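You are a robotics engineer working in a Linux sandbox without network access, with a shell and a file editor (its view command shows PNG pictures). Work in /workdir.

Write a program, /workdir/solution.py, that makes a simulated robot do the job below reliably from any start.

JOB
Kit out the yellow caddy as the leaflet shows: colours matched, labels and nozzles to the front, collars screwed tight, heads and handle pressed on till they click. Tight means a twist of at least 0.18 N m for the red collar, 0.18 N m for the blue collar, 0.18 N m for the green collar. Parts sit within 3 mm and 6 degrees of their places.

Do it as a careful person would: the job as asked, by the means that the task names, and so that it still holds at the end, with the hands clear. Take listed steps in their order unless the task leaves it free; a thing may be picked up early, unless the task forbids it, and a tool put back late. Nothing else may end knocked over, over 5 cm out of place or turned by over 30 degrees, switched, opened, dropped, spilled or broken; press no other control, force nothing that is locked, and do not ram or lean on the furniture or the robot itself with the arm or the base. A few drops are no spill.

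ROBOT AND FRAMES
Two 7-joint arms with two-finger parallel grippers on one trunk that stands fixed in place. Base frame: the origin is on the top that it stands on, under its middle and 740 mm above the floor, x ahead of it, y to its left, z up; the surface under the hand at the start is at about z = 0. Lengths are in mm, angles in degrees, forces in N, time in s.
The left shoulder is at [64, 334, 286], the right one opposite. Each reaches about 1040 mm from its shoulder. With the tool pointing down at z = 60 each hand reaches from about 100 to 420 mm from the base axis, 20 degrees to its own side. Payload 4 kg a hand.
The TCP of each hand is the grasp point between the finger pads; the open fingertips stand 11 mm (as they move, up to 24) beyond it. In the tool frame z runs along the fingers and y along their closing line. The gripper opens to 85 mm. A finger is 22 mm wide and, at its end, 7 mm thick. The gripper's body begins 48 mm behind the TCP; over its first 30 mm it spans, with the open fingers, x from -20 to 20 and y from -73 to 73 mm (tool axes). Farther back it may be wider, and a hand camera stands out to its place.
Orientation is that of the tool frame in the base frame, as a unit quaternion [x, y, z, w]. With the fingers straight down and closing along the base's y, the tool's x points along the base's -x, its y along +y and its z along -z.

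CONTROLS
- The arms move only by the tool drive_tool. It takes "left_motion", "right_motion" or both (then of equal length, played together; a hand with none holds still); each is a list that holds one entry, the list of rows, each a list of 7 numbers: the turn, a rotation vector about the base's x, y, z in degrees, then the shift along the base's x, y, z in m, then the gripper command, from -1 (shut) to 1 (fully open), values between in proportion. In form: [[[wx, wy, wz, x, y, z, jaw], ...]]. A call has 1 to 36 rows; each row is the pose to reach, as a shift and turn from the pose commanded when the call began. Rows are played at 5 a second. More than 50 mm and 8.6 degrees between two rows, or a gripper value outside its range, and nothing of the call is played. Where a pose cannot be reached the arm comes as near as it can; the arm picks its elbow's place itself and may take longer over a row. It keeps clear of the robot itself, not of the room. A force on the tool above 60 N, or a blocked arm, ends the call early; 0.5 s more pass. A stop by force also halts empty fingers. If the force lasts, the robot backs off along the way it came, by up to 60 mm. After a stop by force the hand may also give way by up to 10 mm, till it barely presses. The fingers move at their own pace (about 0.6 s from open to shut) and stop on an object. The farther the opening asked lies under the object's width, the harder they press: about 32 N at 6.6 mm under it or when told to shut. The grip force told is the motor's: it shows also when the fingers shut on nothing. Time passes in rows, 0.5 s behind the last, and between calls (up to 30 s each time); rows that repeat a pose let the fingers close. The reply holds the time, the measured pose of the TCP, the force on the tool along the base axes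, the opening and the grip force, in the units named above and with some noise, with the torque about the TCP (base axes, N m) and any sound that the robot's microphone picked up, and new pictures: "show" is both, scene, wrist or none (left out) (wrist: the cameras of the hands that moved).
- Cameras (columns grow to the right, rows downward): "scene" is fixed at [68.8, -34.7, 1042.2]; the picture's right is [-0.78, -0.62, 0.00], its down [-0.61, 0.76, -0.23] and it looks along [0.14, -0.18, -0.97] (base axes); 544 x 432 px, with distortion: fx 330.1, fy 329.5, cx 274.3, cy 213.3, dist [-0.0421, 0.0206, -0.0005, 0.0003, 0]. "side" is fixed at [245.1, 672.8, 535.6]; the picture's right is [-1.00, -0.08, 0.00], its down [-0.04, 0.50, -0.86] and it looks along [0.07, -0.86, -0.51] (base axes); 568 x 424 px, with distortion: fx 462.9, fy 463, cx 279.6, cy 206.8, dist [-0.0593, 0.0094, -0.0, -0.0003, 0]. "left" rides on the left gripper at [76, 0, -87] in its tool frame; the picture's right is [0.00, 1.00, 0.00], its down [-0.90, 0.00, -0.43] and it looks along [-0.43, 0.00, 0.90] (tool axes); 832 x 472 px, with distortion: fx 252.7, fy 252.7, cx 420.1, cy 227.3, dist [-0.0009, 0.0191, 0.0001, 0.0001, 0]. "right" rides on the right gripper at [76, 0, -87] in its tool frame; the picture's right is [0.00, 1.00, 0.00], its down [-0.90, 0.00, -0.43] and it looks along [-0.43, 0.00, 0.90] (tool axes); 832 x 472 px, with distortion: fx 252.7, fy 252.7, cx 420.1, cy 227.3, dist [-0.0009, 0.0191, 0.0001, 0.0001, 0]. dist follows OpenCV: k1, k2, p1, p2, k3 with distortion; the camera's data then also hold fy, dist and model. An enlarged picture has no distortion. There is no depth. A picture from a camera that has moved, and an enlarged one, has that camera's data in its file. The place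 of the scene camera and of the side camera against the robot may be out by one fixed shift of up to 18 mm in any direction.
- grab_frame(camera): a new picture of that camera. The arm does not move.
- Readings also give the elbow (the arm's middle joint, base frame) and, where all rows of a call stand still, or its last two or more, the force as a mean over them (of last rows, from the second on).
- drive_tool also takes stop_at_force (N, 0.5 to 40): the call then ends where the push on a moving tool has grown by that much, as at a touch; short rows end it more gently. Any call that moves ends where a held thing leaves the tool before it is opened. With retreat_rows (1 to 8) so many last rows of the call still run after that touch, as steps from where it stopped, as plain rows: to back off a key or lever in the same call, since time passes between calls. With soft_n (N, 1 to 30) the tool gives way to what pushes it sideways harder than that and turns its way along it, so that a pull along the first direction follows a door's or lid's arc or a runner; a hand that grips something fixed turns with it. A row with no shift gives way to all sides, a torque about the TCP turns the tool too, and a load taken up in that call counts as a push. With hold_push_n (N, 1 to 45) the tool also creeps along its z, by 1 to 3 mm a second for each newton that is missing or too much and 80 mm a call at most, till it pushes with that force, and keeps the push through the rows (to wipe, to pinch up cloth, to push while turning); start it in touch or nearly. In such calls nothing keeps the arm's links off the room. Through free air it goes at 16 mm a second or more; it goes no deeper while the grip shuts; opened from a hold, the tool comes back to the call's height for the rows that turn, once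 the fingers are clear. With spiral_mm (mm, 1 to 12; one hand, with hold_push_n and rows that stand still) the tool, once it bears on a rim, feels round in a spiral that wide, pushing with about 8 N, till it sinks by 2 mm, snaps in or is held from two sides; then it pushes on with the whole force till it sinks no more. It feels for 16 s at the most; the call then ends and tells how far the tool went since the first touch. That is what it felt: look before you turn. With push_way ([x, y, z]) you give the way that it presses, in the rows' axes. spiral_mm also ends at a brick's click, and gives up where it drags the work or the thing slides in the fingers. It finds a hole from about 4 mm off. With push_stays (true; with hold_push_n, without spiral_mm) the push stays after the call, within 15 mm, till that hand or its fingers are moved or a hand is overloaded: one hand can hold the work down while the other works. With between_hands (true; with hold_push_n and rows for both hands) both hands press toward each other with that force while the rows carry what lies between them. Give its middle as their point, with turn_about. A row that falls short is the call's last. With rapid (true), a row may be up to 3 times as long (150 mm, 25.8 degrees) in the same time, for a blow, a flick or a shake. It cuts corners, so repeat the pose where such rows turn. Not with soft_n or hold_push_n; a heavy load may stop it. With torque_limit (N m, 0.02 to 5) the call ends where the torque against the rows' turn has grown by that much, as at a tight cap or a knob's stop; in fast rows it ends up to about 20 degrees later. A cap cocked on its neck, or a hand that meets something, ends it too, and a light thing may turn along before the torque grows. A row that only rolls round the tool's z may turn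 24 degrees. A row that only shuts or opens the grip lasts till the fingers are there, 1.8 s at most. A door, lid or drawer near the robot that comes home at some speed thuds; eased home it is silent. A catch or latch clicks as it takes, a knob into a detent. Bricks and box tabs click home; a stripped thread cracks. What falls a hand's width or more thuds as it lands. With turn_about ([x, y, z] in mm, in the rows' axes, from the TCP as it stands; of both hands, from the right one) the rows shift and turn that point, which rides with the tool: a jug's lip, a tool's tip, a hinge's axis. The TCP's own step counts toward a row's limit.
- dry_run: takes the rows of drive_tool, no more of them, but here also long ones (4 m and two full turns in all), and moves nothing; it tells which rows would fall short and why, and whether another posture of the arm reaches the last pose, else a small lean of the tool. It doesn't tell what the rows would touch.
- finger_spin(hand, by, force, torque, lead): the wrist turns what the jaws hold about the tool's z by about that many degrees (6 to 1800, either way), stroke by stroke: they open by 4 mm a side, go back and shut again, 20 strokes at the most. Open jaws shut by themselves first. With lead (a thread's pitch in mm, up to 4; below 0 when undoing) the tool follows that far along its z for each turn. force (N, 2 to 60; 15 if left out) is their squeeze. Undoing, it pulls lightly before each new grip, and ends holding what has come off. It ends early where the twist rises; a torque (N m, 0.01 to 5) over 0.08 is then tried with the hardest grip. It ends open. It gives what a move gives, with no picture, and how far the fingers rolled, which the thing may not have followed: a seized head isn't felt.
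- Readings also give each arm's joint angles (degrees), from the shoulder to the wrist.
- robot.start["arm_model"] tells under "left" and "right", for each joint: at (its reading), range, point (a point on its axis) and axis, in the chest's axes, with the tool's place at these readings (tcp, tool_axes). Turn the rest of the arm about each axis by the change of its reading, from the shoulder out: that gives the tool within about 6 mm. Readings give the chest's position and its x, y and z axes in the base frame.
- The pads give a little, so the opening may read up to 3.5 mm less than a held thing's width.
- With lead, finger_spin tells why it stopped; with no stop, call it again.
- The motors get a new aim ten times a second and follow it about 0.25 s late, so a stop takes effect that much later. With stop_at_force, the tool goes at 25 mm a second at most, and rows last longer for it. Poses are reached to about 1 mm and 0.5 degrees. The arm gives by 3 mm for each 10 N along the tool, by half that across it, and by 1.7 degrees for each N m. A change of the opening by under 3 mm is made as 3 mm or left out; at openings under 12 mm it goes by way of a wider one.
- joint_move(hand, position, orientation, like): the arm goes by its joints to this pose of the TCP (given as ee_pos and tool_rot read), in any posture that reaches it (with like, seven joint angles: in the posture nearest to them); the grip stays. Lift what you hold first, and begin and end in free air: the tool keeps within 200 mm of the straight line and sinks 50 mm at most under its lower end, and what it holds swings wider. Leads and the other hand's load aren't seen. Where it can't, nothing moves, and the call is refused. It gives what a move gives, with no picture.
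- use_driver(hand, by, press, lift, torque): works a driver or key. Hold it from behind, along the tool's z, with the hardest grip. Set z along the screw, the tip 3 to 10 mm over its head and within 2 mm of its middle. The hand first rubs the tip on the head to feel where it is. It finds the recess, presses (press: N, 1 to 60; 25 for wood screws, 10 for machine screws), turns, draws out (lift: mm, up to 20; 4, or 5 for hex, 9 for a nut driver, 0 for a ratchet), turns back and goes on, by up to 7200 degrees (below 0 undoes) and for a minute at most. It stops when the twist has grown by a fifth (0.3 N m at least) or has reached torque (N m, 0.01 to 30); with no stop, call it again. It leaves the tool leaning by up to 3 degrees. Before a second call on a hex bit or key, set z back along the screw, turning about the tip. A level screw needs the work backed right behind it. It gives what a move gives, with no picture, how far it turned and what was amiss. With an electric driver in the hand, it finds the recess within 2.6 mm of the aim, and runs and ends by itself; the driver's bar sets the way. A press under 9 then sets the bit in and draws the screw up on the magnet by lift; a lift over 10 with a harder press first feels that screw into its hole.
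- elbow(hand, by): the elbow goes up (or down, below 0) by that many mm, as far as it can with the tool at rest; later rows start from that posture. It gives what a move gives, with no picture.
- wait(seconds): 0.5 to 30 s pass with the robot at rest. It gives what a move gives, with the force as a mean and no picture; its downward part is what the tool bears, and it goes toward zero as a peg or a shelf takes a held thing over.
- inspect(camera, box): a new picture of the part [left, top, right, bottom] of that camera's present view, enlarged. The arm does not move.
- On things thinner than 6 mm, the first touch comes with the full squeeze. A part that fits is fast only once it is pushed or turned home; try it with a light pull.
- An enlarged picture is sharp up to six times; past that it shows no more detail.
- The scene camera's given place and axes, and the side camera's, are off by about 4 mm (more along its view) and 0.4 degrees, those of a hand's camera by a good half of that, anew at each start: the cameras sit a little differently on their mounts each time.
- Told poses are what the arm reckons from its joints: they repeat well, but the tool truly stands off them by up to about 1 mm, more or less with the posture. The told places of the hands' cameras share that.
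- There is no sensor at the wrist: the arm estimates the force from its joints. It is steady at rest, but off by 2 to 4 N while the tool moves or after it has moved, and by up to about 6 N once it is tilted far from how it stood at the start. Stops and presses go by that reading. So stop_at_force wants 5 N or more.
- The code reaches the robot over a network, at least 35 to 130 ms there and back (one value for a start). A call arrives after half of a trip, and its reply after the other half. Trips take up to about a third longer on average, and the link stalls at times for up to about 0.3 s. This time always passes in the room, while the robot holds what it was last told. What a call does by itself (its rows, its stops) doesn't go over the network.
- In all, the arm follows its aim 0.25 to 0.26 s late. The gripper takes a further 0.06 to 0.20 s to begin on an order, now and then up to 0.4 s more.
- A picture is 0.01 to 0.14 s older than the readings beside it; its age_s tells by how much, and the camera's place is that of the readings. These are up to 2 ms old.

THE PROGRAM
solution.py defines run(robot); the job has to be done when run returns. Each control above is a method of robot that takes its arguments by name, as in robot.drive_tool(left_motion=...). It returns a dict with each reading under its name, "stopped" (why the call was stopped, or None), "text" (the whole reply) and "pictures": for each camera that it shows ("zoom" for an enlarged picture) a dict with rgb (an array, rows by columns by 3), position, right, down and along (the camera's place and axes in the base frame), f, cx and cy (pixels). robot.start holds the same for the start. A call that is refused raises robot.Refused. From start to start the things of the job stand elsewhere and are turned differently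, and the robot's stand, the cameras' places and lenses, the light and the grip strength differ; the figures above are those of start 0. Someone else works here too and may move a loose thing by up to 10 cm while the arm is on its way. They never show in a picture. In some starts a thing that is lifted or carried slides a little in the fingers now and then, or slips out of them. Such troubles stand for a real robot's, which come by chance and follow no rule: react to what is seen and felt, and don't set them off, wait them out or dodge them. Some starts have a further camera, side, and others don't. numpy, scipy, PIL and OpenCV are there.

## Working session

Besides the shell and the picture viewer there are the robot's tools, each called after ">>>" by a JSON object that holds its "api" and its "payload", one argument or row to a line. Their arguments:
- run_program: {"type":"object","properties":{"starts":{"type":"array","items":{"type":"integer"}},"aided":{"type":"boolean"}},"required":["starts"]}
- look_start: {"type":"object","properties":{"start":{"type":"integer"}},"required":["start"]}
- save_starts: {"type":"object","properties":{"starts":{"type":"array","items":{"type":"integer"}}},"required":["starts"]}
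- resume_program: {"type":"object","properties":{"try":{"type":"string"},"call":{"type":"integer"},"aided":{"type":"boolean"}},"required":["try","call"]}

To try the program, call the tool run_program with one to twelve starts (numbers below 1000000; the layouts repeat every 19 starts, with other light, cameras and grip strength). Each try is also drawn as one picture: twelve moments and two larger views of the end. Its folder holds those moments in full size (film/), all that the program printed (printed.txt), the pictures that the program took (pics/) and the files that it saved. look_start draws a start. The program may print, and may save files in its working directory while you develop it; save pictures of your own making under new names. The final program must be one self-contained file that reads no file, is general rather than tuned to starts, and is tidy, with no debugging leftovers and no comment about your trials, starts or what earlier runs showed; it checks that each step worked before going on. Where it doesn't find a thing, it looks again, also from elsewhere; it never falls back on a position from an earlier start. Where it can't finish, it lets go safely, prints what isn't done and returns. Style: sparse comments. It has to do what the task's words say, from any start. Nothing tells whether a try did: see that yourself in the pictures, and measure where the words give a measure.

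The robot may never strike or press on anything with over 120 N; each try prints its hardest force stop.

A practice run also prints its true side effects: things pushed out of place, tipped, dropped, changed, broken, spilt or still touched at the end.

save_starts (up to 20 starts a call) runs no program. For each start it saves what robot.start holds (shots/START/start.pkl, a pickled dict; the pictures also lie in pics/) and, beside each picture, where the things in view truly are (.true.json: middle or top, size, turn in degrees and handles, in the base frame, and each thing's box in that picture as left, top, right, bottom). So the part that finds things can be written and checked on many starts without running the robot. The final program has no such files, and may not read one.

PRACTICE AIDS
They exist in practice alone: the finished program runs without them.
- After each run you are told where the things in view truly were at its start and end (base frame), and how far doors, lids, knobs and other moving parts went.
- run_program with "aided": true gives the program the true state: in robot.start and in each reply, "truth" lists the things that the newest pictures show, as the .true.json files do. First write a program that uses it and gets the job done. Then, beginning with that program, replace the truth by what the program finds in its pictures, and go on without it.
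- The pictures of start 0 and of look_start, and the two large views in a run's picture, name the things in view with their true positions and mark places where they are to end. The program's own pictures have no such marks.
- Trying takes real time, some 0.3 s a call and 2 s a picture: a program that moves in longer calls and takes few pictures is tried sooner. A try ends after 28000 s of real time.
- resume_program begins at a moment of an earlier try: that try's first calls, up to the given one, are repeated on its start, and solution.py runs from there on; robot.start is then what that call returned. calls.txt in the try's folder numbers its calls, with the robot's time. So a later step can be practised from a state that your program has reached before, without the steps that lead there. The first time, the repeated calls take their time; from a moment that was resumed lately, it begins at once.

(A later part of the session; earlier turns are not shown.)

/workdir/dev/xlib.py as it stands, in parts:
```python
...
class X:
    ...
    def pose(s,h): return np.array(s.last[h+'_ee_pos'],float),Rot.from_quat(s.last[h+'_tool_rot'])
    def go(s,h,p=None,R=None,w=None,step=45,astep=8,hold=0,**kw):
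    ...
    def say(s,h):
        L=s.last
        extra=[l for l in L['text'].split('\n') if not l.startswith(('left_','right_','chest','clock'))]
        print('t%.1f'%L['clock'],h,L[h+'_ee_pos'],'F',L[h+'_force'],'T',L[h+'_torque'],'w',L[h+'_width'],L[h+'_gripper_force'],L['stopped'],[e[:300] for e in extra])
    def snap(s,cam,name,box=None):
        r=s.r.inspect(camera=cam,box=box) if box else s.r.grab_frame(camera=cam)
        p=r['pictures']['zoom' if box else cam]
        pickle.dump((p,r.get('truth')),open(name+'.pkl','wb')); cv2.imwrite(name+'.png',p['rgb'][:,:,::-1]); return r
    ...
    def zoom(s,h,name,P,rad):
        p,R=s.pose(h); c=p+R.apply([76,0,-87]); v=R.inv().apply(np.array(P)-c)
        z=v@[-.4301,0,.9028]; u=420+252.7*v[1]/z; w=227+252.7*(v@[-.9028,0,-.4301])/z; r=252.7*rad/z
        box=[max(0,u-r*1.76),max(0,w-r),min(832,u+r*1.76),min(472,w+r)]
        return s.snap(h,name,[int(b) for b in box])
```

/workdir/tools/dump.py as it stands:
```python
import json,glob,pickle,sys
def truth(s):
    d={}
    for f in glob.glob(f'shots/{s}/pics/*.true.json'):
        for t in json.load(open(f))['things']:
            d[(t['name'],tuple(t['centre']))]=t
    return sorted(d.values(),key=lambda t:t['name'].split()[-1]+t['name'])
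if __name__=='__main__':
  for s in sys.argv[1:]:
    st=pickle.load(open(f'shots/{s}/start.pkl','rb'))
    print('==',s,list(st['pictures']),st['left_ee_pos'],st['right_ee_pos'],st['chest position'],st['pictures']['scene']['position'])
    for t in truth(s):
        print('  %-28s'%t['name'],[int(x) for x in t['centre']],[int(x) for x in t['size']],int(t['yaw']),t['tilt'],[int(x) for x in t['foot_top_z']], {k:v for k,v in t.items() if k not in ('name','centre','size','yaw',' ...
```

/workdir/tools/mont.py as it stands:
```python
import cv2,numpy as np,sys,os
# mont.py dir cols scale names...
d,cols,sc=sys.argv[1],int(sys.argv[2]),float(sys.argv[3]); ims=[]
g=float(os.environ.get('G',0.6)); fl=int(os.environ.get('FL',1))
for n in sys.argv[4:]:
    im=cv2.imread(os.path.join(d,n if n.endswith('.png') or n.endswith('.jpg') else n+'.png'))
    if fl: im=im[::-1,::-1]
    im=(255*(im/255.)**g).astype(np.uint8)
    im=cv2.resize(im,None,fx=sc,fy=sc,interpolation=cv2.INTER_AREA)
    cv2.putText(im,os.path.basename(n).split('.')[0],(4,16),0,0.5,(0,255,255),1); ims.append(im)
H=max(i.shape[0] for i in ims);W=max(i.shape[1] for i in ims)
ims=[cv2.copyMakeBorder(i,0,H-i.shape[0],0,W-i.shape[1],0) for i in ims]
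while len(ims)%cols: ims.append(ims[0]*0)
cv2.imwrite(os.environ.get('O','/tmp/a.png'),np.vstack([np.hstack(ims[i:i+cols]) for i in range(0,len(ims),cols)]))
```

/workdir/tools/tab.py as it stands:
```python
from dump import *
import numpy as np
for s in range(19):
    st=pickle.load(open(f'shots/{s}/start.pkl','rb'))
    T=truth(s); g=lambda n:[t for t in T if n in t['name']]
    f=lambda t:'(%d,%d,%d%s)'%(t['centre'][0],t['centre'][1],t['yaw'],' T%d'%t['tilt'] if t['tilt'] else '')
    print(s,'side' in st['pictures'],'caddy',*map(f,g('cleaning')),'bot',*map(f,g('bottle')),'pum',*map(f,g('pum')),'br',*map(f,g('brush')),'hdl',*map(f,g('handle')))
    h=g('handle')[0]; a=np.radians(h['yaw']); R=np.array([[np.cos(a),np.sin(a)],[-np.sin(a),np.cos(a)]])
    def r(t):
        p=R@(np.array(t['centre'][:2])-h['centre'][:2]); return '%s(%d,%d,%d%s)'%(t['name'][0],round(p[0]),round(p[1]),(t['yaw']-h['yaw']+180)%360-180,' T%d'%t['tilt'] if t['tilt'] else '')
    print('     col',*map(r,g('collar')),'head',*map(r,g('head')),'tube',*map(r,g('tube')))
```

View /tmp/a.png

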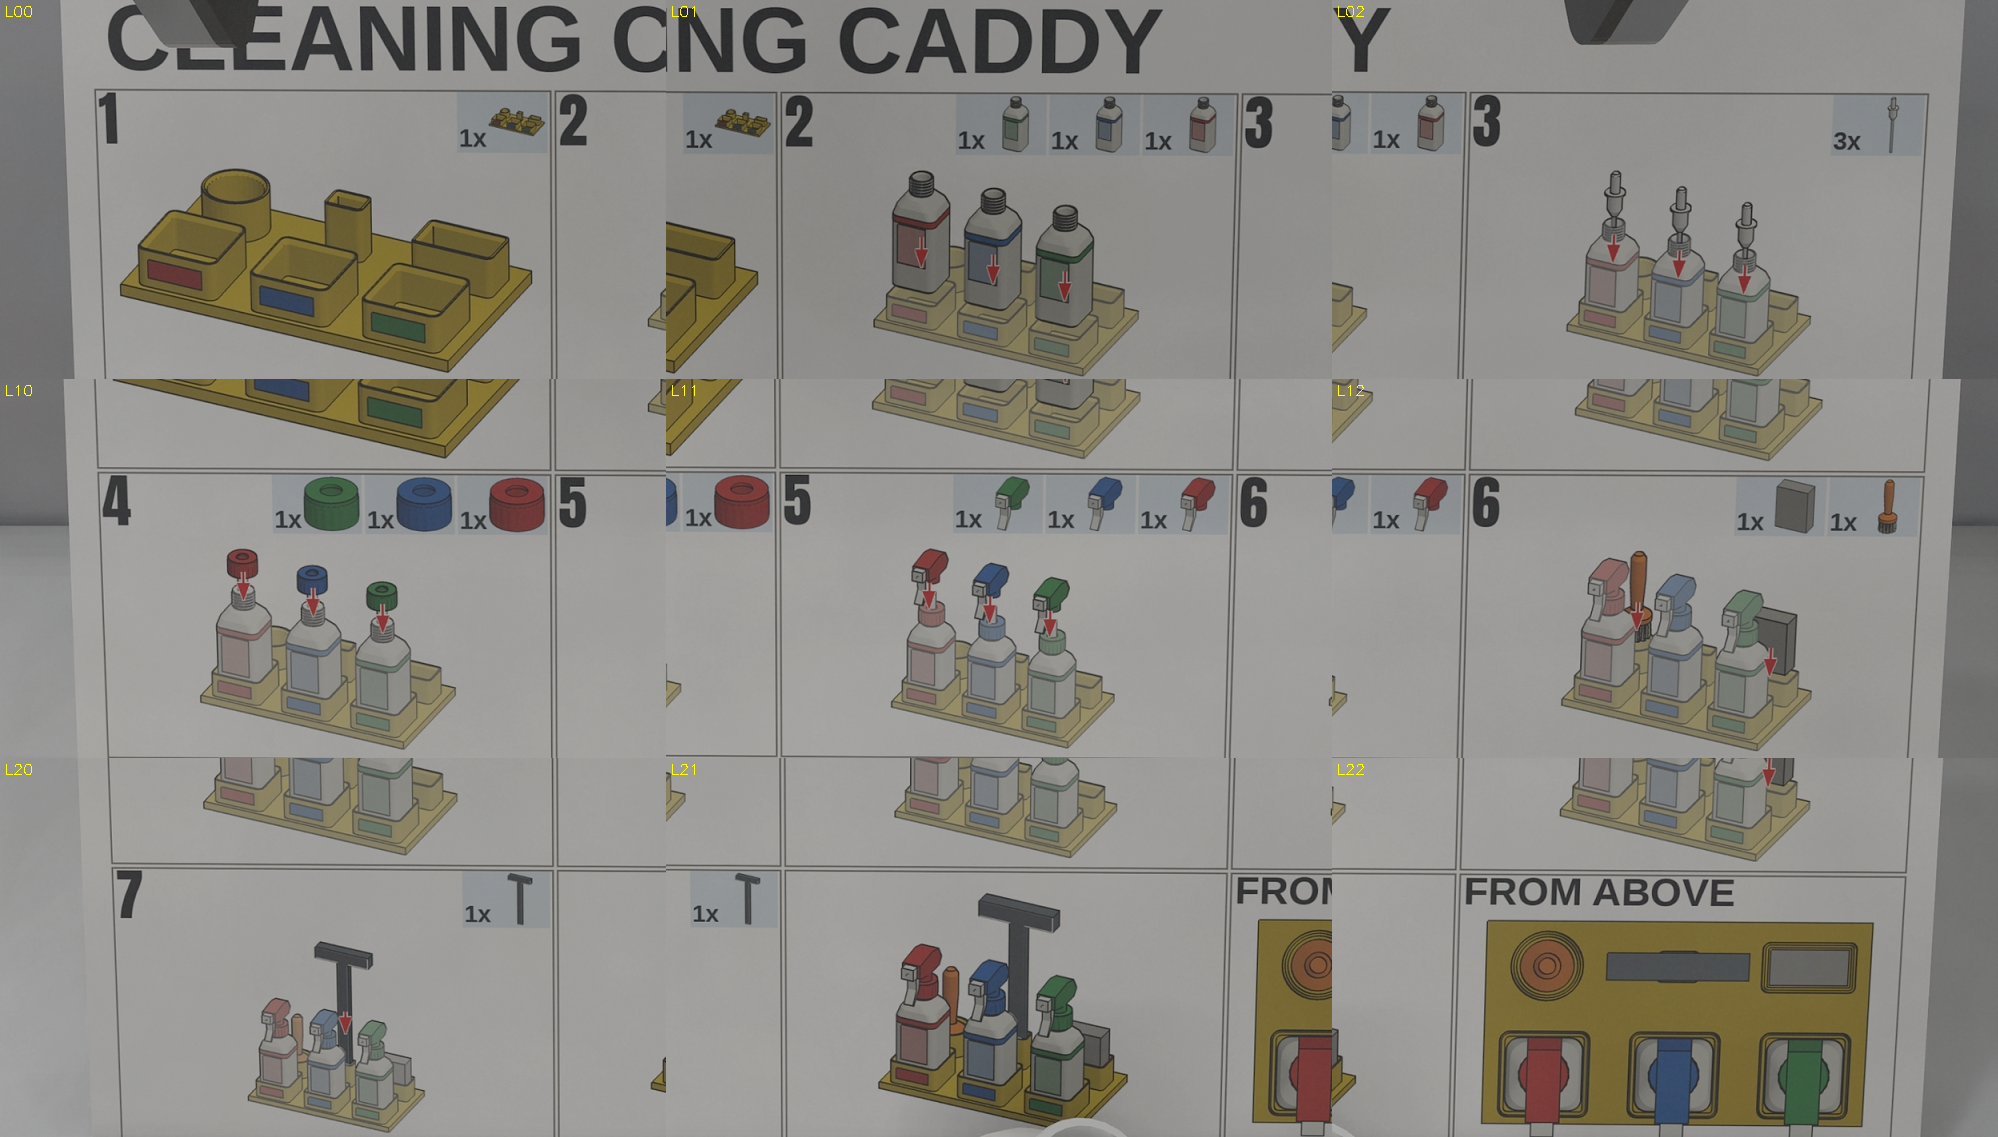

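View /tmp/b.png

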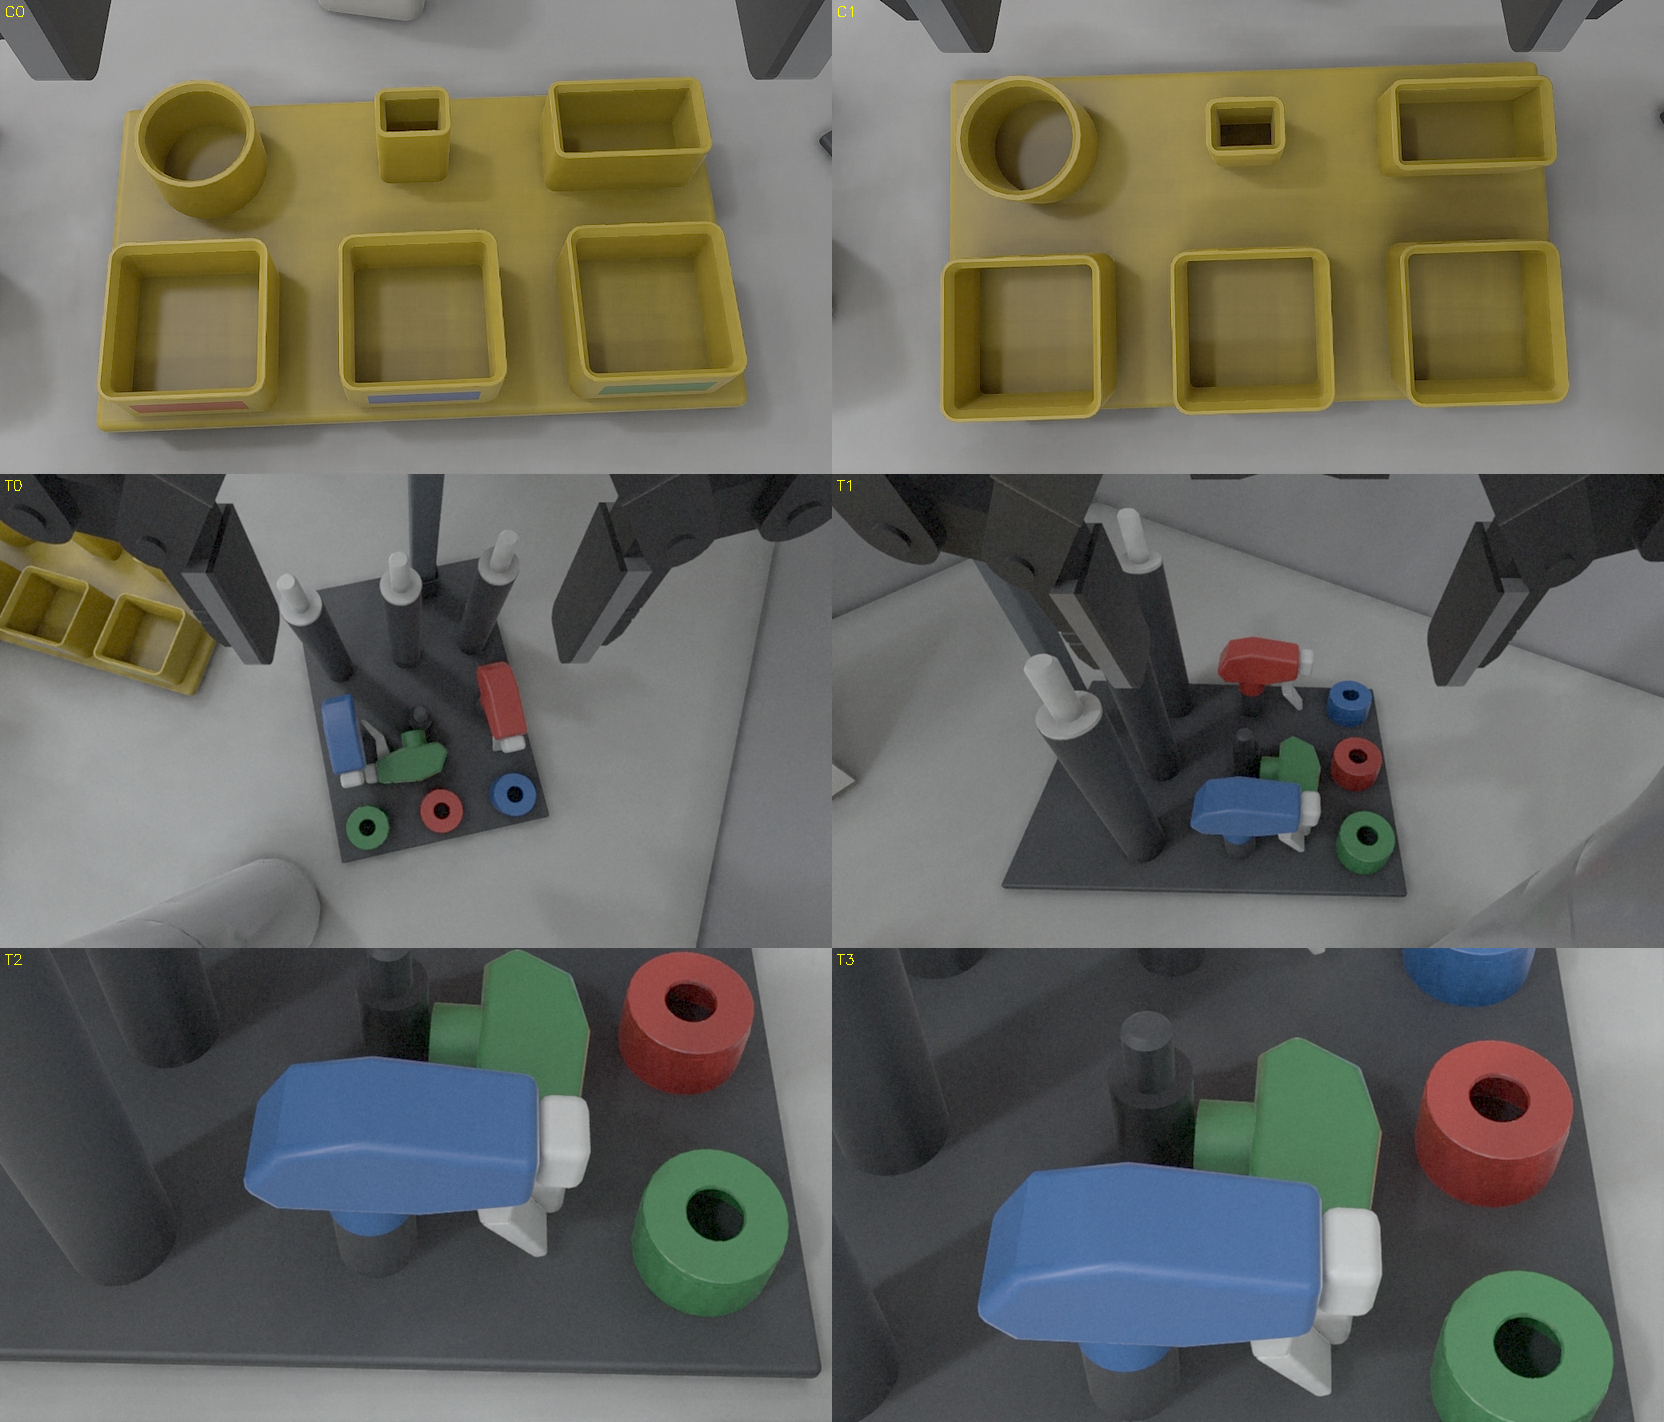

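```bash
cd /workdir; python3 tools/mont.py runs/003_start0 2 0.9 B0 B1 B2 T4
```

```text
(no output)
```

View /tmp/a.png

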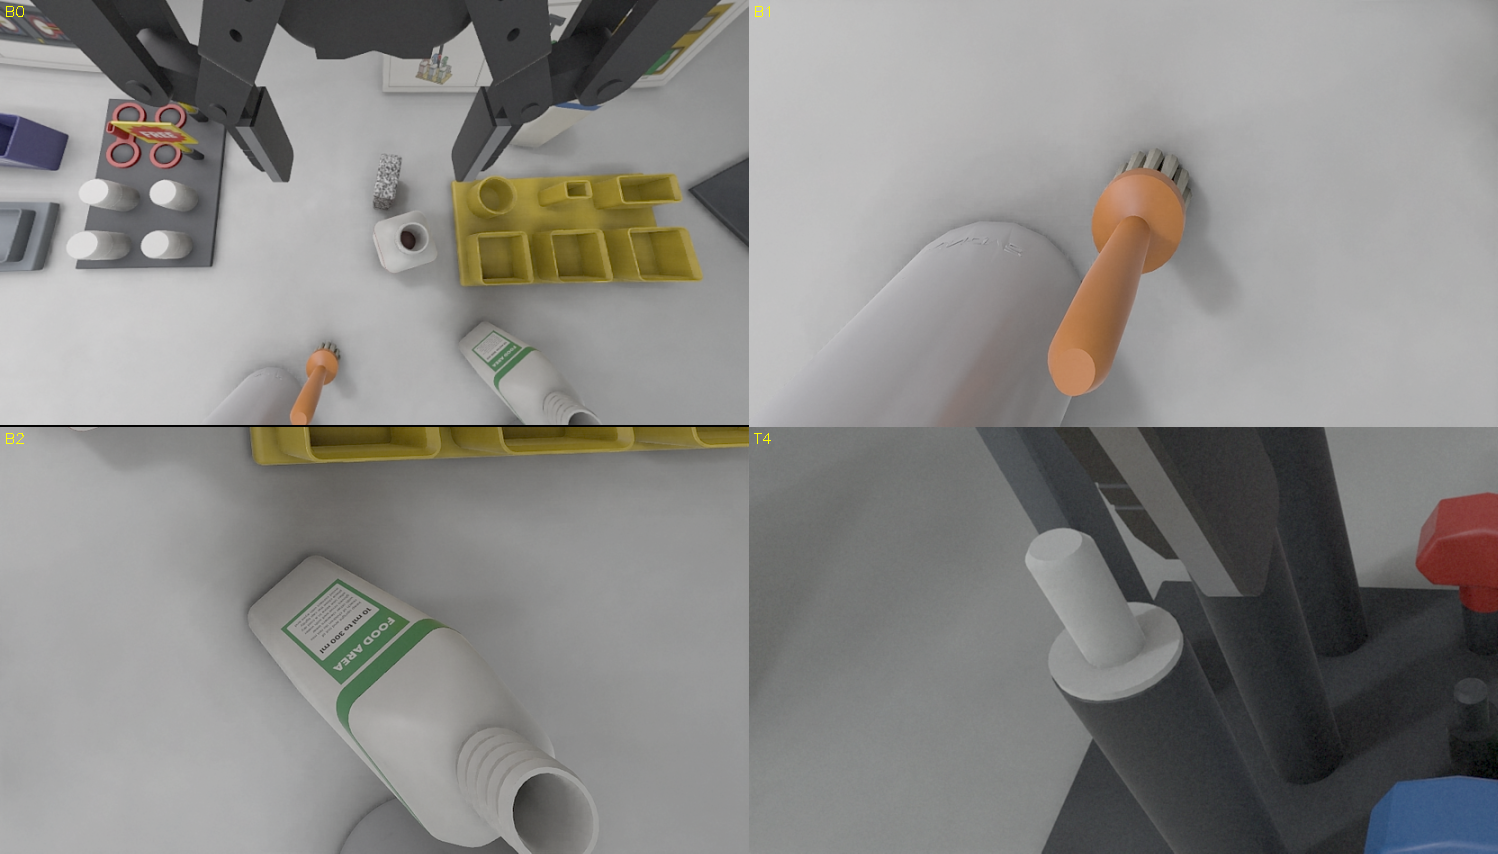

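>>> {"api": "look_start", "payload": {
  "start": 15
}}

```text
clock: 0.0
left_ee_pos: [538.7, -71.0, 302.1]
left_tool_rot: [0.0, 1.0, 0.0, 0.0]
left_force: [0.0, 0.0, 0.0]
left_torque: [0.0, 0.0, 0.0]
left_width: 85.2
left_gripper_force: 0.0
left_joint angles: [36.9, 48.6, -10.7, 33.4, 8.1, 98.3, 137.1]
left_elbow: [315.2, 144.9, 565.0]
right_ee_pos: [411.8, -473.0, 355.5]
right_tool_rot: [0.0, 1.0, 0.0, 0.0]
right_force: [0.0, 0.0, 0.0]
right_torque: [0.0, 0.0, 0.0]
right_width: 85.2
right_gripper_force: 0.0
right_joint angles: [19.0, 11.4, 51.6, 88.7, -8.9, 84.3, -147.1]
right_elbow: [146.0, -309.1, 696.8]
chest position: [-0.1, 0.1, 285.9]
chest axes: [[1.0, 0.0004, 0.0], [-0.0004, 1.0, 0.0], [0.0, 0.0, 1.0]]
pictures: runs/004_start15/pics/000_scene.png, runs/004_start15/pics/000_right.png, runs/004_start15/pics/000_left.png, runs/004_start15/pics/000_side.png
```

```bash
cd /workdir; FL=0 python3 tools/mont.py runs/004_start15/pics 2 1 000_side 000_right; FL=0 O=/tmp/b.png python3 tools/mont.py runs/003_start0 1 0.8 film
```

```text
(no output)
```

View /tmp/a.png

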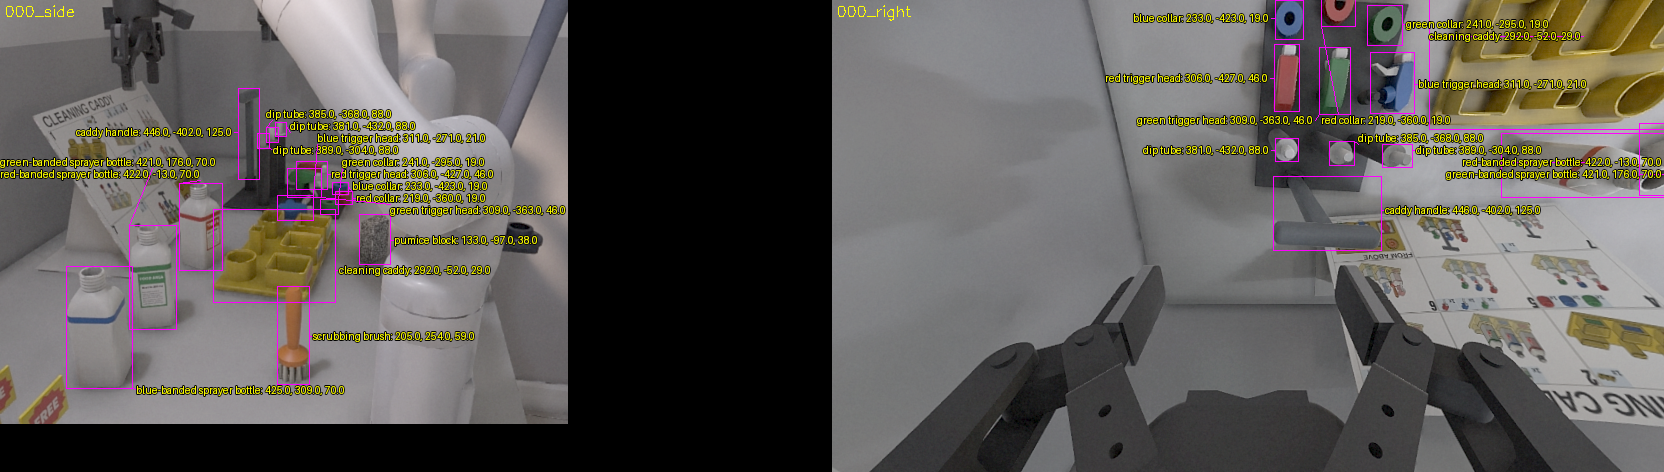

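View /tmp/b.png

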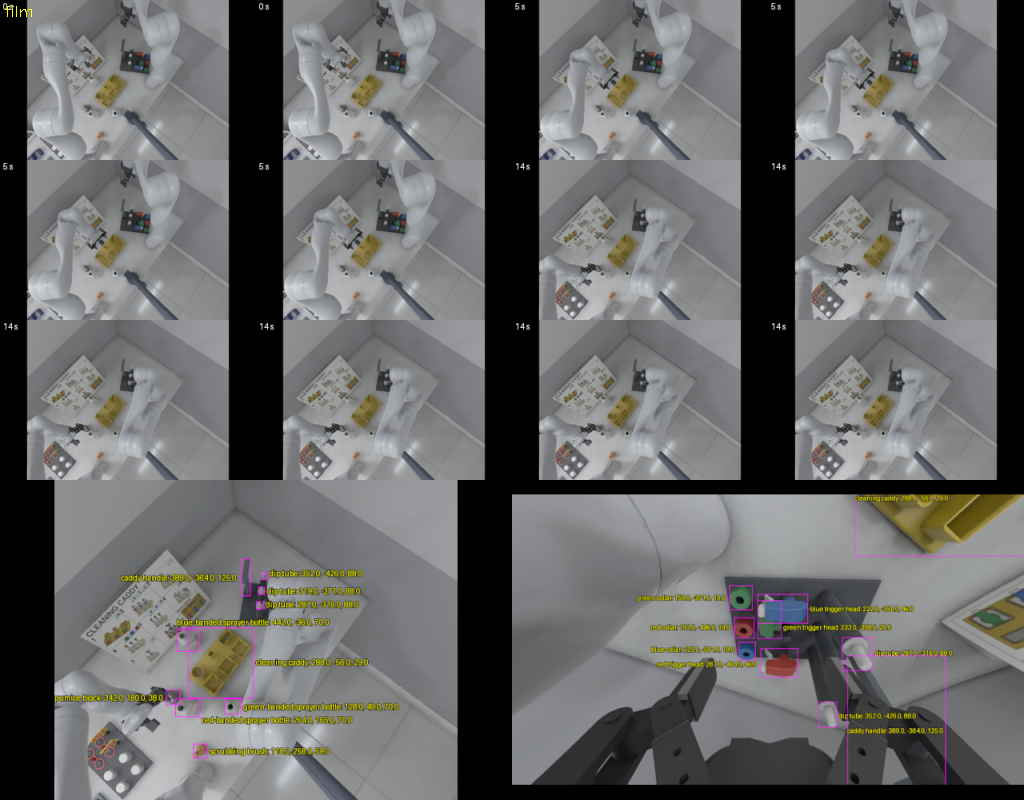

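```bash
cd /workdir; mkdir -p src
cat > /tmp/k.py <<'E'
import pickle,numpy as np
from scipy.spatial.transform import Rotation as Rot
np.set_printoptions(precision=2,suppress=True)
for s in (0,7):
  m=pickle.load(open(f'/workdir/shots/{s}/start.pkl','rb'))['arm_model']
  for h in ('left','right'):
    a=m[h]; R=np.eye(3); t=np.zeros(3); P=[];A=[]
    for p,ax,q in zip(np.array(a['point']),np.array(a['axis']),a['at']):
        P.append(R@p+t);A.append(R@ax)
        r=Rot.from_rotvec(ax*-q,degrees=True).as_matrix(); t=t+R@(p-r@p); R=R@r
    print(s,h);print(np.hstack([P,A])); print(R@a['tcp']+t, (R@np.array(a['tool_axes']).T).T.tolist().__repr__()[:0], R@np.array(a['tool_axes']).T)
    if s: break
for s in range(20):
    p=pickle.load(open(f'/workdir/shots/{s}/start.pkl','rb'))
    print(s,[(c['f'],c['cx'],c['cy'],c['dist'][:2].tolist()) for c in (p['pictures']['left'],p['pictures']['right'])], Rot.from_quat(p['left_tool_rot']).inv().apply(p['pictures']['left']['position']-p['left_ee_pos']), p['left_ee_pos'][2],p['right_ee_pos'][2])
E
python3 /tmp/k.py
```

```text
0 left
[[  60.    330.   -128.3     0.      0.     -1.  ]
 [  59.98  335.38    0.     -0.      1.      0.  ]
 [  59.97  341.71  210.44   -0.     -0.      1.  ]
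 [  59.98  335.31  420.77   -0.      1.      0.  ]
 [  59.97  328.99  629.18   -0.     -0.      1.  ]
 [  59.93  328.85  735.12   -0.      1.      0.  ]
 [  59.87  328.61  902.52   -0.     -0.      1.  ]]
[  59.84  328.62 1044.62]  [[-1.  0. -0.]
 [-0. -1. -0.]
 [-0. -0.  1.]]
0 right
[[  60.   -330.   -128.3     0.      0.      1.  ]
 [  60.   -335.42    0.     -0.      1.      0.  ]
 [  60.   -341.74  210.38   -0.     -0.     -1.  ]
 [  60.09 -335.39  420.78   -0.      1.      0.  ]
 [  60.08 -329.04  629.14   -0.     -0.     -1.  ]
 [  60.13 -328.83  735.15    0.      1.     -0.  ]
 [  60.23 -328.63  902.55   -0.     -0.     -1.  ]]
[  60.28 -328.62 1044.65]  [[-1.  0.  0.]
 [-0. -1.  0.]
 [ 0.  0.  1.]]
7 left
[[  60.    330.   -128.3     0.      0.     -1.  ]
 [  59.97  335.41    0.     -0.      1.      0.  ]
 [  59.98  341.74  210.44    0.     -0.      1.  ]
 [  59.99  335.38  420.83   -0.      1.      0.  ]
 [  59.97  329.02  629.19   -0.     -0.      1.  ]
 [  59.99  328.84  735.17   -0.      1.     -0.  ]
 [  60.01  328.69  902.58   -0.      0.      1.  ]]
[  60.01  328.74 1044.68]  [[-1. -0. -0.]
 [ 0. -1.  0.]
 [-0.  0.  1.]]
0 [(252.7, 420.1, 227.3, [-0.0009, 0.0191]), (252.7, 420.1, 227.3, [-0.0009, 0.0191])] [ 75.6    0.55 -86.2 ] 350.1 369.4
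1 [(252.7, 420.1, 227.3, [-0.0009, 0.0191]), (252.7, 420.1, 227.3, [-0.0009, 0.0191])] [ 75.4   0.3 -86.2] 430.1 355.5
2 [(252.7, 420.1, 227.3, [-0.0009, 0.0191]), (252.7, 420.1, 227.3, [-0.0009, 0.0191])] [ 75.3   0.5 -86. ] 396.5 396.2
3 [(252.7, 420.1, 227.3, [-0.0009, 0.0191]), (252.7, 420.1, 227.3, [-0.0009, 0.0191])] [ 75.43   0.5  -86.55] 398.3 418.2
4 [(252.7, 420.1, 227.3, [-0.0009, 0.0191]), (252.7, 420.1, 227.3, [-0.0009, 0.0191])] [ 75.33   0.38 -85.95] 335.6 361.9
5 [(252.7, 420.1, 227.3, [-0.0009, 0.0191]), (252.7, 420.1, 227.3, [-0.0009, 0.0191])] [ 75.5   0.6 -85.9] 348.1 364.8
6 [(252.7, 420.1, 227.3, [-0.0009, 0.0191]), (252.7, 420.1, 227.3, [-0.0009, 0.0191])] [ 75.47   0.62 -86.05] 366.1 333.6
7 [(252.7, 420.1, 227.3, [-0.0009, 0.0191]), (252.7, 420.1, 227.3, [-0.0009, 0.0191])] [ 75.17   0.38 -86.35] 346.9 332.6
8 [(252.7, 420.1, 227.3, [-0.0009, 0.0191]), (252.7, 420.1, 227.3, [-0.0009, 0.0191])] [ 75.3    0.03 -86.3 ] 422.2 374.7
9 [(252.7, 420.1, 227.3, [-0.0009, 0.0191]), (252.7, 420.1, 227.3, [-0.0009, 0.0191])] [ 75.4    0.53 -85.9 ] 351.4 362.1
10 [(252.7, 420.1, 227.3, [-0.0009, 0.0191]), (252.7, 420.1, 227.3, [-0.0009, 0.0191])] [ 75.4    0.55 -86.3 ] 429.0 400.2
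11 [(252.7, 420.1, 227.3, [-0.0009, 0.0191]), (252.7, 420.1, 227.3, [-0.0009, 0.0191])] [ 75.4    0.45 -86.1 ] 375.0 395.9
12 [(252.7, 420.1, 227.3, [-0.0009, 0.0191]), (252.7, 420.1, 227.3, [-0.0009, 0.0191])] [ 75.6    0.58 -86.3 ] 369.7 428.3
13 [(252.7, 420.1, 227.3, [-0.0009, 0.0191]), (252.7, 420.1, 227.3, [-0.0009, 0.0191])] [ 75.2   0.4 -86.3] 384.1 359.0
14 [(252.7, 420.1, 227.3, [-0.0009, 0.0191]), (252.7, 420.1, 227.3, [-0.0009, 0.0191])] [ 75.4    0.43 -85.9 ] 373.4 335.0
15 [(252.7, 420.1, 227.3, [-0.0009, 0.0191]), (252.7, 420.1, 227.3, [-0.0009, 0.0191])] [ 75.3   0.6 -86.1] 302.1 355.5
16 [(252.7, 420.1, 227.3, [-0.0009, 0.0191]), (252.7, 420.1, 227.3, [-0.0009, 0.0191])] [ 75.4    0.28 -86.2 ] 361.1 395.2
17 [(252.7, 420.1, 227.3, [-0.0009, 0.0191]), (252.7, 420.1, 227.3, [-0.0009, 0.0191])] [ 75.47   0.35 -86.35] 408.8 404.3
18 [(252.7, 420.1, 227.3, [-0.0009, 0.0191]), (252.7, 420.1, 227.3, [-0.0009, 0.0191])] [ 75.4    0.65 -86.5 ] 301.6 339.5
19 [(252.7, 420.1, 227.3, [-0.0009, 0.0191]), (252.7, 420.1, 227.3, [-0.0009, 0.0191])] [ 75.33   0.45 -86.35] 373.9 429.4
```

```bash
cd /workdir; cat > dev/kin.py <<'E'
def rot(axis, deg):
    return Rot.from_rotvec(np.asarray(axis, float) * np.radians(deg)).as_matrix()
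EX,EY,EZ=np.eye(3)
def wrap(a): return (a+180.)%360-180
def dn(yaw,tilt=0.): return rot(EZ,yaw)@np.diag([1.,-1,-1])@rot(EY,tilt)
def ik(h,p,R,q3=0.):
    sg=-1 if h=='left' else 1
    S=np.array([60,-330*sg,285.9]); L1,L2,L3=420.8,314.3,309.5
    W=np.asarray(p)-L3*R[:,2]-S
    c=(W@W-L1*L1-L2*L2)/(2*L1*L2)
    if abs(c)>1: return None
    q4=np.arccos(c); v=rot(EZ,q3)@[L2*np.sin(q4),0,L1+L2*c]
    m=np.hypot(v[0],v[2])
    if abs(W[2])>m: return None
    q2=np.arccos(W[2]/m)-np.arctan2(v[0],v[2])
    u=rot(EY,np.degrees(q2))@v
    q1=np.arctan2(W[1],W[0])-np.arctan2(u[1],u[0])
    q1,q2,q4=np.degrees([q1,q2,q4])
    M=(rot(EZ,q1)@rot(EY,q2)@rot(EZ,q3)@rot(EY,q4)).T@R@np.diag([-1.,-1,1])
    q5,q6,q7=Rot.from_matrix(M).as_euler('ZYZ',degrees=True)
    return wrap(np.array([sg*q1,q2,-sg*q3,q4,-sg*q5,q6,-sg*q7]))
def jm(s,h,p,R,q3=0.):
    q=ik(h,p,R,q3)
    try:
        s.last=s.r.joint_move(hand=h,position=[float(v) for v in p],orientation=Rot.from_matrix(R).as_quat().tolist(),like=q.tolist())
    except s.r.Refused as e: print('REFUSED',p,q.round(),e); return
    s.say(h); print('   like',q.round(1),'got',s.last[h+'_joint angles'])
X.jm=jm
def mv(s,h,p=None,R=None,**kw):
    r=s.go(h,p,None if R is None else Rot.from_matrix(R),**kw)
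    if R is not None: print('   q',s.last[h+'_joint angles'],'planar',np.round(ik(h,s.pose(h)[0],R)), 'rerr',(s.pose(h)[1]*Rot.from_matrix(R).inv()).as_rotvec(degrees=True).round(2))
    return r
X.mv=mv
E
cat > dev/e1.py <<'E'
def run(robot):
    x=X(robot)
    print(ik('left',*[x.pose('left')[0],x.pose('left')[1].as_matrix()],1.6),ik('right',x.pose('right')[0],x.pose('right')[1].as_matrix(),-57))
    C=np.array([288,-56,0.])
    for i,y in enumerate([170,260,350,80]):
        x.mv('left',C+[0,0,250],dn(y)); x.zoom('left',f'C{i}',C+[0,0,30],150)
    for i,(P,y) in enumerate([([264,165,230],20),([264,215,230],-70),([214,165,230],-160)]):
        x.jm('left',P,dn(y)); x.zoom('left',f'B{i}',[264,165,70],70); x.zoom('left',f'P{i}',[342,180,40],50)
    for i,(P,y) in enumerate([([220,190,200],-40),([230,100,200],20),([160,-40,200],-80)]):
        x.jm('left',P,dn(y)); x.zoom('left',f'R{i}',[118,258,60],70); x.zoom('left',f'G{i}',[128,49,70],70)
    x.jm('left',[300,400,300],dn(0))
    for i,(P,y,t) in enumerate([([270,-400,300],30,0),([270,-400,300],-60,0),([270,-400,300],120,0),([200,-230,200],120,0),([330,-560,200],-60,0)]):
        x.jm('right',P,dn(y,t)); x.snap('right',f'T{i}'); x.zoom('right',f'H{i}',[222,-354,46],50); x.zoom('right',f'K{i}',[233,-398,20],50); x.zoom('right',f'J{i}',[287,-464,46],50); x.zoom('right',f'O{i}',[225,-501,19],40); x.zoom('right',f'U{i}',[287,-316,150],35); x.zoom('right',f'N{i}',[389,-364,150],120)
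    for i,y in enumerate([-40,50,140]):
        x.mv('right',C+[0,0,300] if i else [330,-560,300],dn(y))
E
cat dev/xlib.py dev/kin.py dev/e1.py > solution.py
python3 - <<'E'
import re
s=open('dev/xlib.py').read()
s=s.replace("        return s.snap(h,name,[int(b) for b in box])","        if z>0 and box[2]-box[0]>20 and box[3]-box[1]>20: return s.snap(h,name,[int(b) for b in box])")
open('dev/xlib.py','w').write(s)
E
cat dev/xlib.py dev/kin.py dev/e1.py > solution.py
```

```text
(no output)
```

>>> {"api": "run_program", "payload": {
  "starts": [0],
  "aided": true
}}

```text
start 0: the program ran to its end; ended at 90 s after 70 calls; force stops 0; side effects: none; picture: runs/005_start0/film.png
truly, at the start (base frame, mm): cleaning caddy middle [288.0, -56.0, 29.0], turned -88.0 degrees; red-banded sprayer bottle middle [264.0, 165.0, 70.0], turned 107.0 degrees; dip tube middle [287.0, -316.0, 88.0], turned -59.0 degrees; blue-banded sprayer bottle middle [442.0, -36.0, 70.0], turned 81.0 degrees; dip tube middle [319.0, -371.0, 88.0], turned -59.0 degrees; green-banded sprayer bottle middle [128.0, 49.0, 70.0], turned 128.0 degrees; dip tube middle [352.0, -426.0, 88.0], turned -59.0 degrees; scrubbing brush middle [118.0, 258.0, 59.0], turned 175.0 degrees; pumice block middle [342.0, 180.0, 38.0], turned 169.0 degrees; red collar middle [192.0, -446.0, 19.0], turned -59.0 degrees; red trigger head middle [287.0, -464.0, 46.0], turned -59.0 degrees; blue collar middle [225.0, -501.0, 19.0], turned -59.0 degrees; blue trigger head middle [222.0, -354.0, 46.0], turned -59.0 degrees; green collar middle [159.0, -391.0, 19.0], turned -59.0 degrees; green trigger head middle [233.0, -398.0, 20.0], turned -104.0 degrees; caddy handle middle [389.0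, -364.0, 125.0], turned -59.0 degrees
truly, at the end (base frame, mm): cleaning caddy middle [288.0, -56.0, 29.0], turned -88.0 degrees; red-banded sprayer bottle middle [264.0, 165.0, 70.0], turned 107.0 degrees; dip tube middle [287.0, -316.0, 88.0], turned -59.0 degrees; blue-banded sprayer bottle middle [442.0, -36.0, 70.0], turned 81.0 degrees; dip tube middle [319.0, -371.0, 88.0], turned -59.0 degrees; green-banded sprayer bottle middle [128.0, 49.0, 70.0], turned 128.0 degrees; dip tube middle [352.0, -426.0, 88.0], turned -59.0 degrees; scrubbing brush middle [118.0, 258.0, 59.0], turned 175.0 degrees; pumice block middle [342.0, 180.0, 38.0], turned 169.0 degrees; red collar middle [192.0, -446.0, 19.0], turned -59.0 degrees; red trigger head middle [287.0, -464.0, 46.0], turned -59.0 degrees; blue collar middle [225.0, -501.0, 19.0], turned -59.0 degrees; blue trigger head middle [222.0, -354.0, 46.0], turned -59.0 degrees; green collar middle [159.0, -391.0, 19.0], turned -59.0 degrees; green trigger head middle [233.0, -398.0, 20.0], turned -105.0 degrees; caddy handle middle [389.0, -365.0, 125.0], turned -59.0 degrees
85.3 0.0 None []
   like [ 41.2  -4.5   0.  133.1   0.   51.4  -1.2] got [33.7, -4.4, -6.7, 132.9, -0.6, 51.5, -0.1]
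t35.8 left [230.1, 100.3, 199.9] F [-0.2, 0.2, 0.2] T [-0.07, -0.14, -0.02] w 85.3 0.0 None []
   like [ 53.5   5.4   0.  123.    0.   51.6 -73.5] got [50.8, 5.6, -2.4, 122.8, 0.0, 51.8, -72.9]
t40.6 left [159.7, -40.7, 199.9] F [0.8, 0.0, -1.3] T [-0.17, 0.11, -0.08] w 85.3 0.1 None []
   like [ 74.9  17.2   0.  107.4   0.   55.4   5.1] got [71.7, 17.4, -3.9, 107.1, 1.5, 55.5, 3.7]
t45.4 left [299.8, 399.5, 300.2] F [-0.4, 0.2, -0.2] T [-0.11, -0.25, 0.01] w 85.3 0.1 None []
   like [-16.3  -6.8   0.  114.2   0.   72.6  16.3] got [-15.0, -6.9, 1.4, 114.3, 0.1, 72.7, 16.4]
t55.9 right [269.9, -400.6, 300.2] F [0.0, 0.7, -1.0] T [-0.13, -0.06, 0.03] w 85.3 0.1 None []
   like [-18.4 -10.9   0.  117.5   0.   73.4  48.4] got [-15.8, -11.1, 2.6, 117.5, 0.4, 73.5, 48.1]
t61.6 right [269.7, -400.0, 299.6] F [1.0, -1.0, 0.0] T [0.07, 0.16, 0.05] w 85.3 0.1 None []
   like [-18.4 -10.9   0.  117.5   0.   73.4 -41.6] got [-19.5, -11.2, -0.4, 117.7, -0.2, 73.3, -40.6]
t71.9 right [270.0, -399.7, 299.9] F [0.6, 0.6, 0.9] T [-0.25, 0.09, 0.01] w 85.3 0.0 None []
   like [-18.4 -10.9   0.  117.5   0.   73.4 138.4] got [-17.3, -11.1, 1.0, 117.6, 0.3, 73.4, 138.0]
t75.9 right [199.4, -229.6, 199.7] F [1.4, 1.2, 1.1] T [-0.22, 0.2, -0.01] w 85.3 0.0 None []
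   like [ 35.5 -10.7   0.  137.9   0.   52.8  84.5] got [34.9, -10.7, -0.4, 137.9, 0.1, 52.9, 84.4]
t82.4 right [330.3, -560.6, 200.3] F [0.3, 0.9, -0.8] T [-0.21, 0.15, 0.04] w 85.3 0.0 None []
   like [-40.4  13.8   0.  112.2   0.   53.9 -19.6] got [-39.6, 13.9, 1.3, 112.1, -0.4, 54.2, -18.8]
t84.0 right [329.6, -559.1, 300.4] F [-1.2, 1.9, -0.8] T [-0.41, -0.2, -0.01] w 85.3 0.2 None ["right joints allow a turn about the tool's z of: [180.0, -180.0]"]
   q [-41.2, 7.2, -0.6, 100.1, 0.0, 72.5, 0.5] planar [-40.   7.   0. 100.   0.  73.   0.] rerr [-0.08 -0.22 -0.13]
t87.1 right [287.4, -56.0, 299.3] F [-0.5, 1.9, 0.5] T [-0.38, 0.05, 0.07] w 85.3 0.0 None ["right joints allow a turn about the tool's z of: [170.0, -240.0]"]
   q [8.4, 12.9, -50.9, 98.5, 10.4, 73.4, -11.5] planar [ 50.   8.   0. 100.   0.  73.  -0.] rerr [0.1  0.05 0.05]
t90.0 right [289.0, -56.4, 300.3] F [0.0, 0.6, -0.7] T [-0.08, 0.07, 0.06] w 85.3 0.0 None ["right joints allow a turn about the tool's z of: [260.0, -150.0]"]
   q [-4.1, 20.4, -72.6, 98.3, 20.5, 76.1, 67.6] planar [50.  8.  0. 99.  0. 73. 90.] rerr [-0.01 -0.36  0.12]
```

```bash
cd /workdir; head -c 2500 runs/005_start0/printed.txt
```

```text
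[ 46.79940248  37.47764116   1.6         45.26506823  -0.98132652
  97.26702409 134.23172995] [  21.66580619   14.12763494   57.           85.00262461  -11.82603561
   87.25125445 -144.89921365]
t1.6 left [287.1, -55.4, 250.2] F [-0.3, -0.3, -0.6] T [0.05, -0.16, -0.14] w 85.3 0.1 None ["left joints allow a turn about the tool's z of: [50.0, -360.0]"]
   q [57.1, 21.8, -3.4, 90.1, 1.6, 68.1, 129.0] planar [ 59.  22.   0.  90.   0.  68. 131.] rerr [ 0.09 -0.24  0.13]
t4.6 left [288.9, -56.8, 250.2] F [-0.5, -0.7, -0.7] T [0.01, -0.11, -0.1] w 85.3 0.1 None ["left joints allow a turn about the tool's z of: [140.0, -270.0]"]
   q [69.1, 21.9, 14.3, 90.4, -5.8, 68.3, 46.3] planar [59. 22.  0. 90.  0. 68. 41.] rerr [-0.16  0.01  0.02]
t7.6 left [287.8, -56.9, 249.6] F [-1.0, 0.0, -1.8] T [-0.18, -0.2, -0.09] w 85.3 0.1 None ["left joints allow a turn about the tool's z of: [230.0, -180.0]"]
   q [83.4, 24.1, 35.3, 90.6, -14.5, 70.2, -35.5] planar [ 60.  22.   0.  90.   0.  68. -50.] rerr [0.25 0.21 0.02]
t10.6 left [287.7, -55.3, 250.2] F [-0.7, -0.1, 0.8] T [-0.16, -0.18, -0.12] w 85.3 0.1 None ["left joints allow a turn about the tool's z of: [320.0, -90.0]"]
   q [97.0, 29.3, 58.4, 91.5, -25.5, 73.7, -114.5] planar [  59.   22.    0.   90.    0.   68. -139.] rerr [ 0.15 -0.18 -0.14]
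t14.2 left [263.8, 164.5, 230.2] F [-0.9, 1.1, -0.2] T [-0.4, -0.29, -0.01] w 85.3 0.0 None []
   like [ 39.   -0.5   0.  122.6   0.   57.9 -59. ] got [45.7, -0.7, 6.8, 122.8, 0.1, 58.0, -59.2]
t20.2 left [263.8, 214.7, 229.7] F [-0.2, -0.2, -0.1] T [-0.15, -0.23, 0.01] w 85.3 0.1 None []
   like [ 29.4  -4.5   0.  126.3   0.   58.1  40.6] got [34.5, -4.6, 4.6, 126.4, 0.7, 58.2, 39.4]
t24.7 left [213.7, 164.8, 229.8] F [-1.1, -0.6, -1.2] T [-0.03, -0.14, -0.09] w 85.3 0.1 None []
   like [ 47.   -5.7   0.  127.4   0.   58.3 113. ] got [46.7, -5.7, -0.3, 127.4, 0.2, 58.3, 112.8]
t31.3 left [219.5, 190.1, 199.9] F [-1.5, -0.3, -0.8] T [-0.1, -0.43, 0.0] w 85.3 0.0 None []
   like [ 41.2  -4.5   0.  133.1   0.   51.4  -1.2] got [33.7, -4.4, -6.7, 132.9, -0.6, 51.5, -0.1]
t35.8 left [230.1, 100.3, 199.9] F [-0.2, 0.2, 0.2] T [-0.07, -0.14, -0.02] w 85.3 0.0 None []
   like [ 53.5   5.4   0.  123.    0.   51.6 -73.5] got [50.8, 5.6, -2.4, 122.8, 0.0, 51.8, -72.9]
t40.6 left [159.7, -40.7, 199.9] F [0.8, 0.0, -1.3] T [-0.17, 0.11, -0.08] w 85.3 0.1 None []
   like [ 74.9  17.2   0.  107.4   0.   55.4   5.1] got [71.7, 17.4, -3.9, 107.1, 1.5, 55.5, 3.7]
t45.4 left [299.8, 399.5, 300.2] 
```

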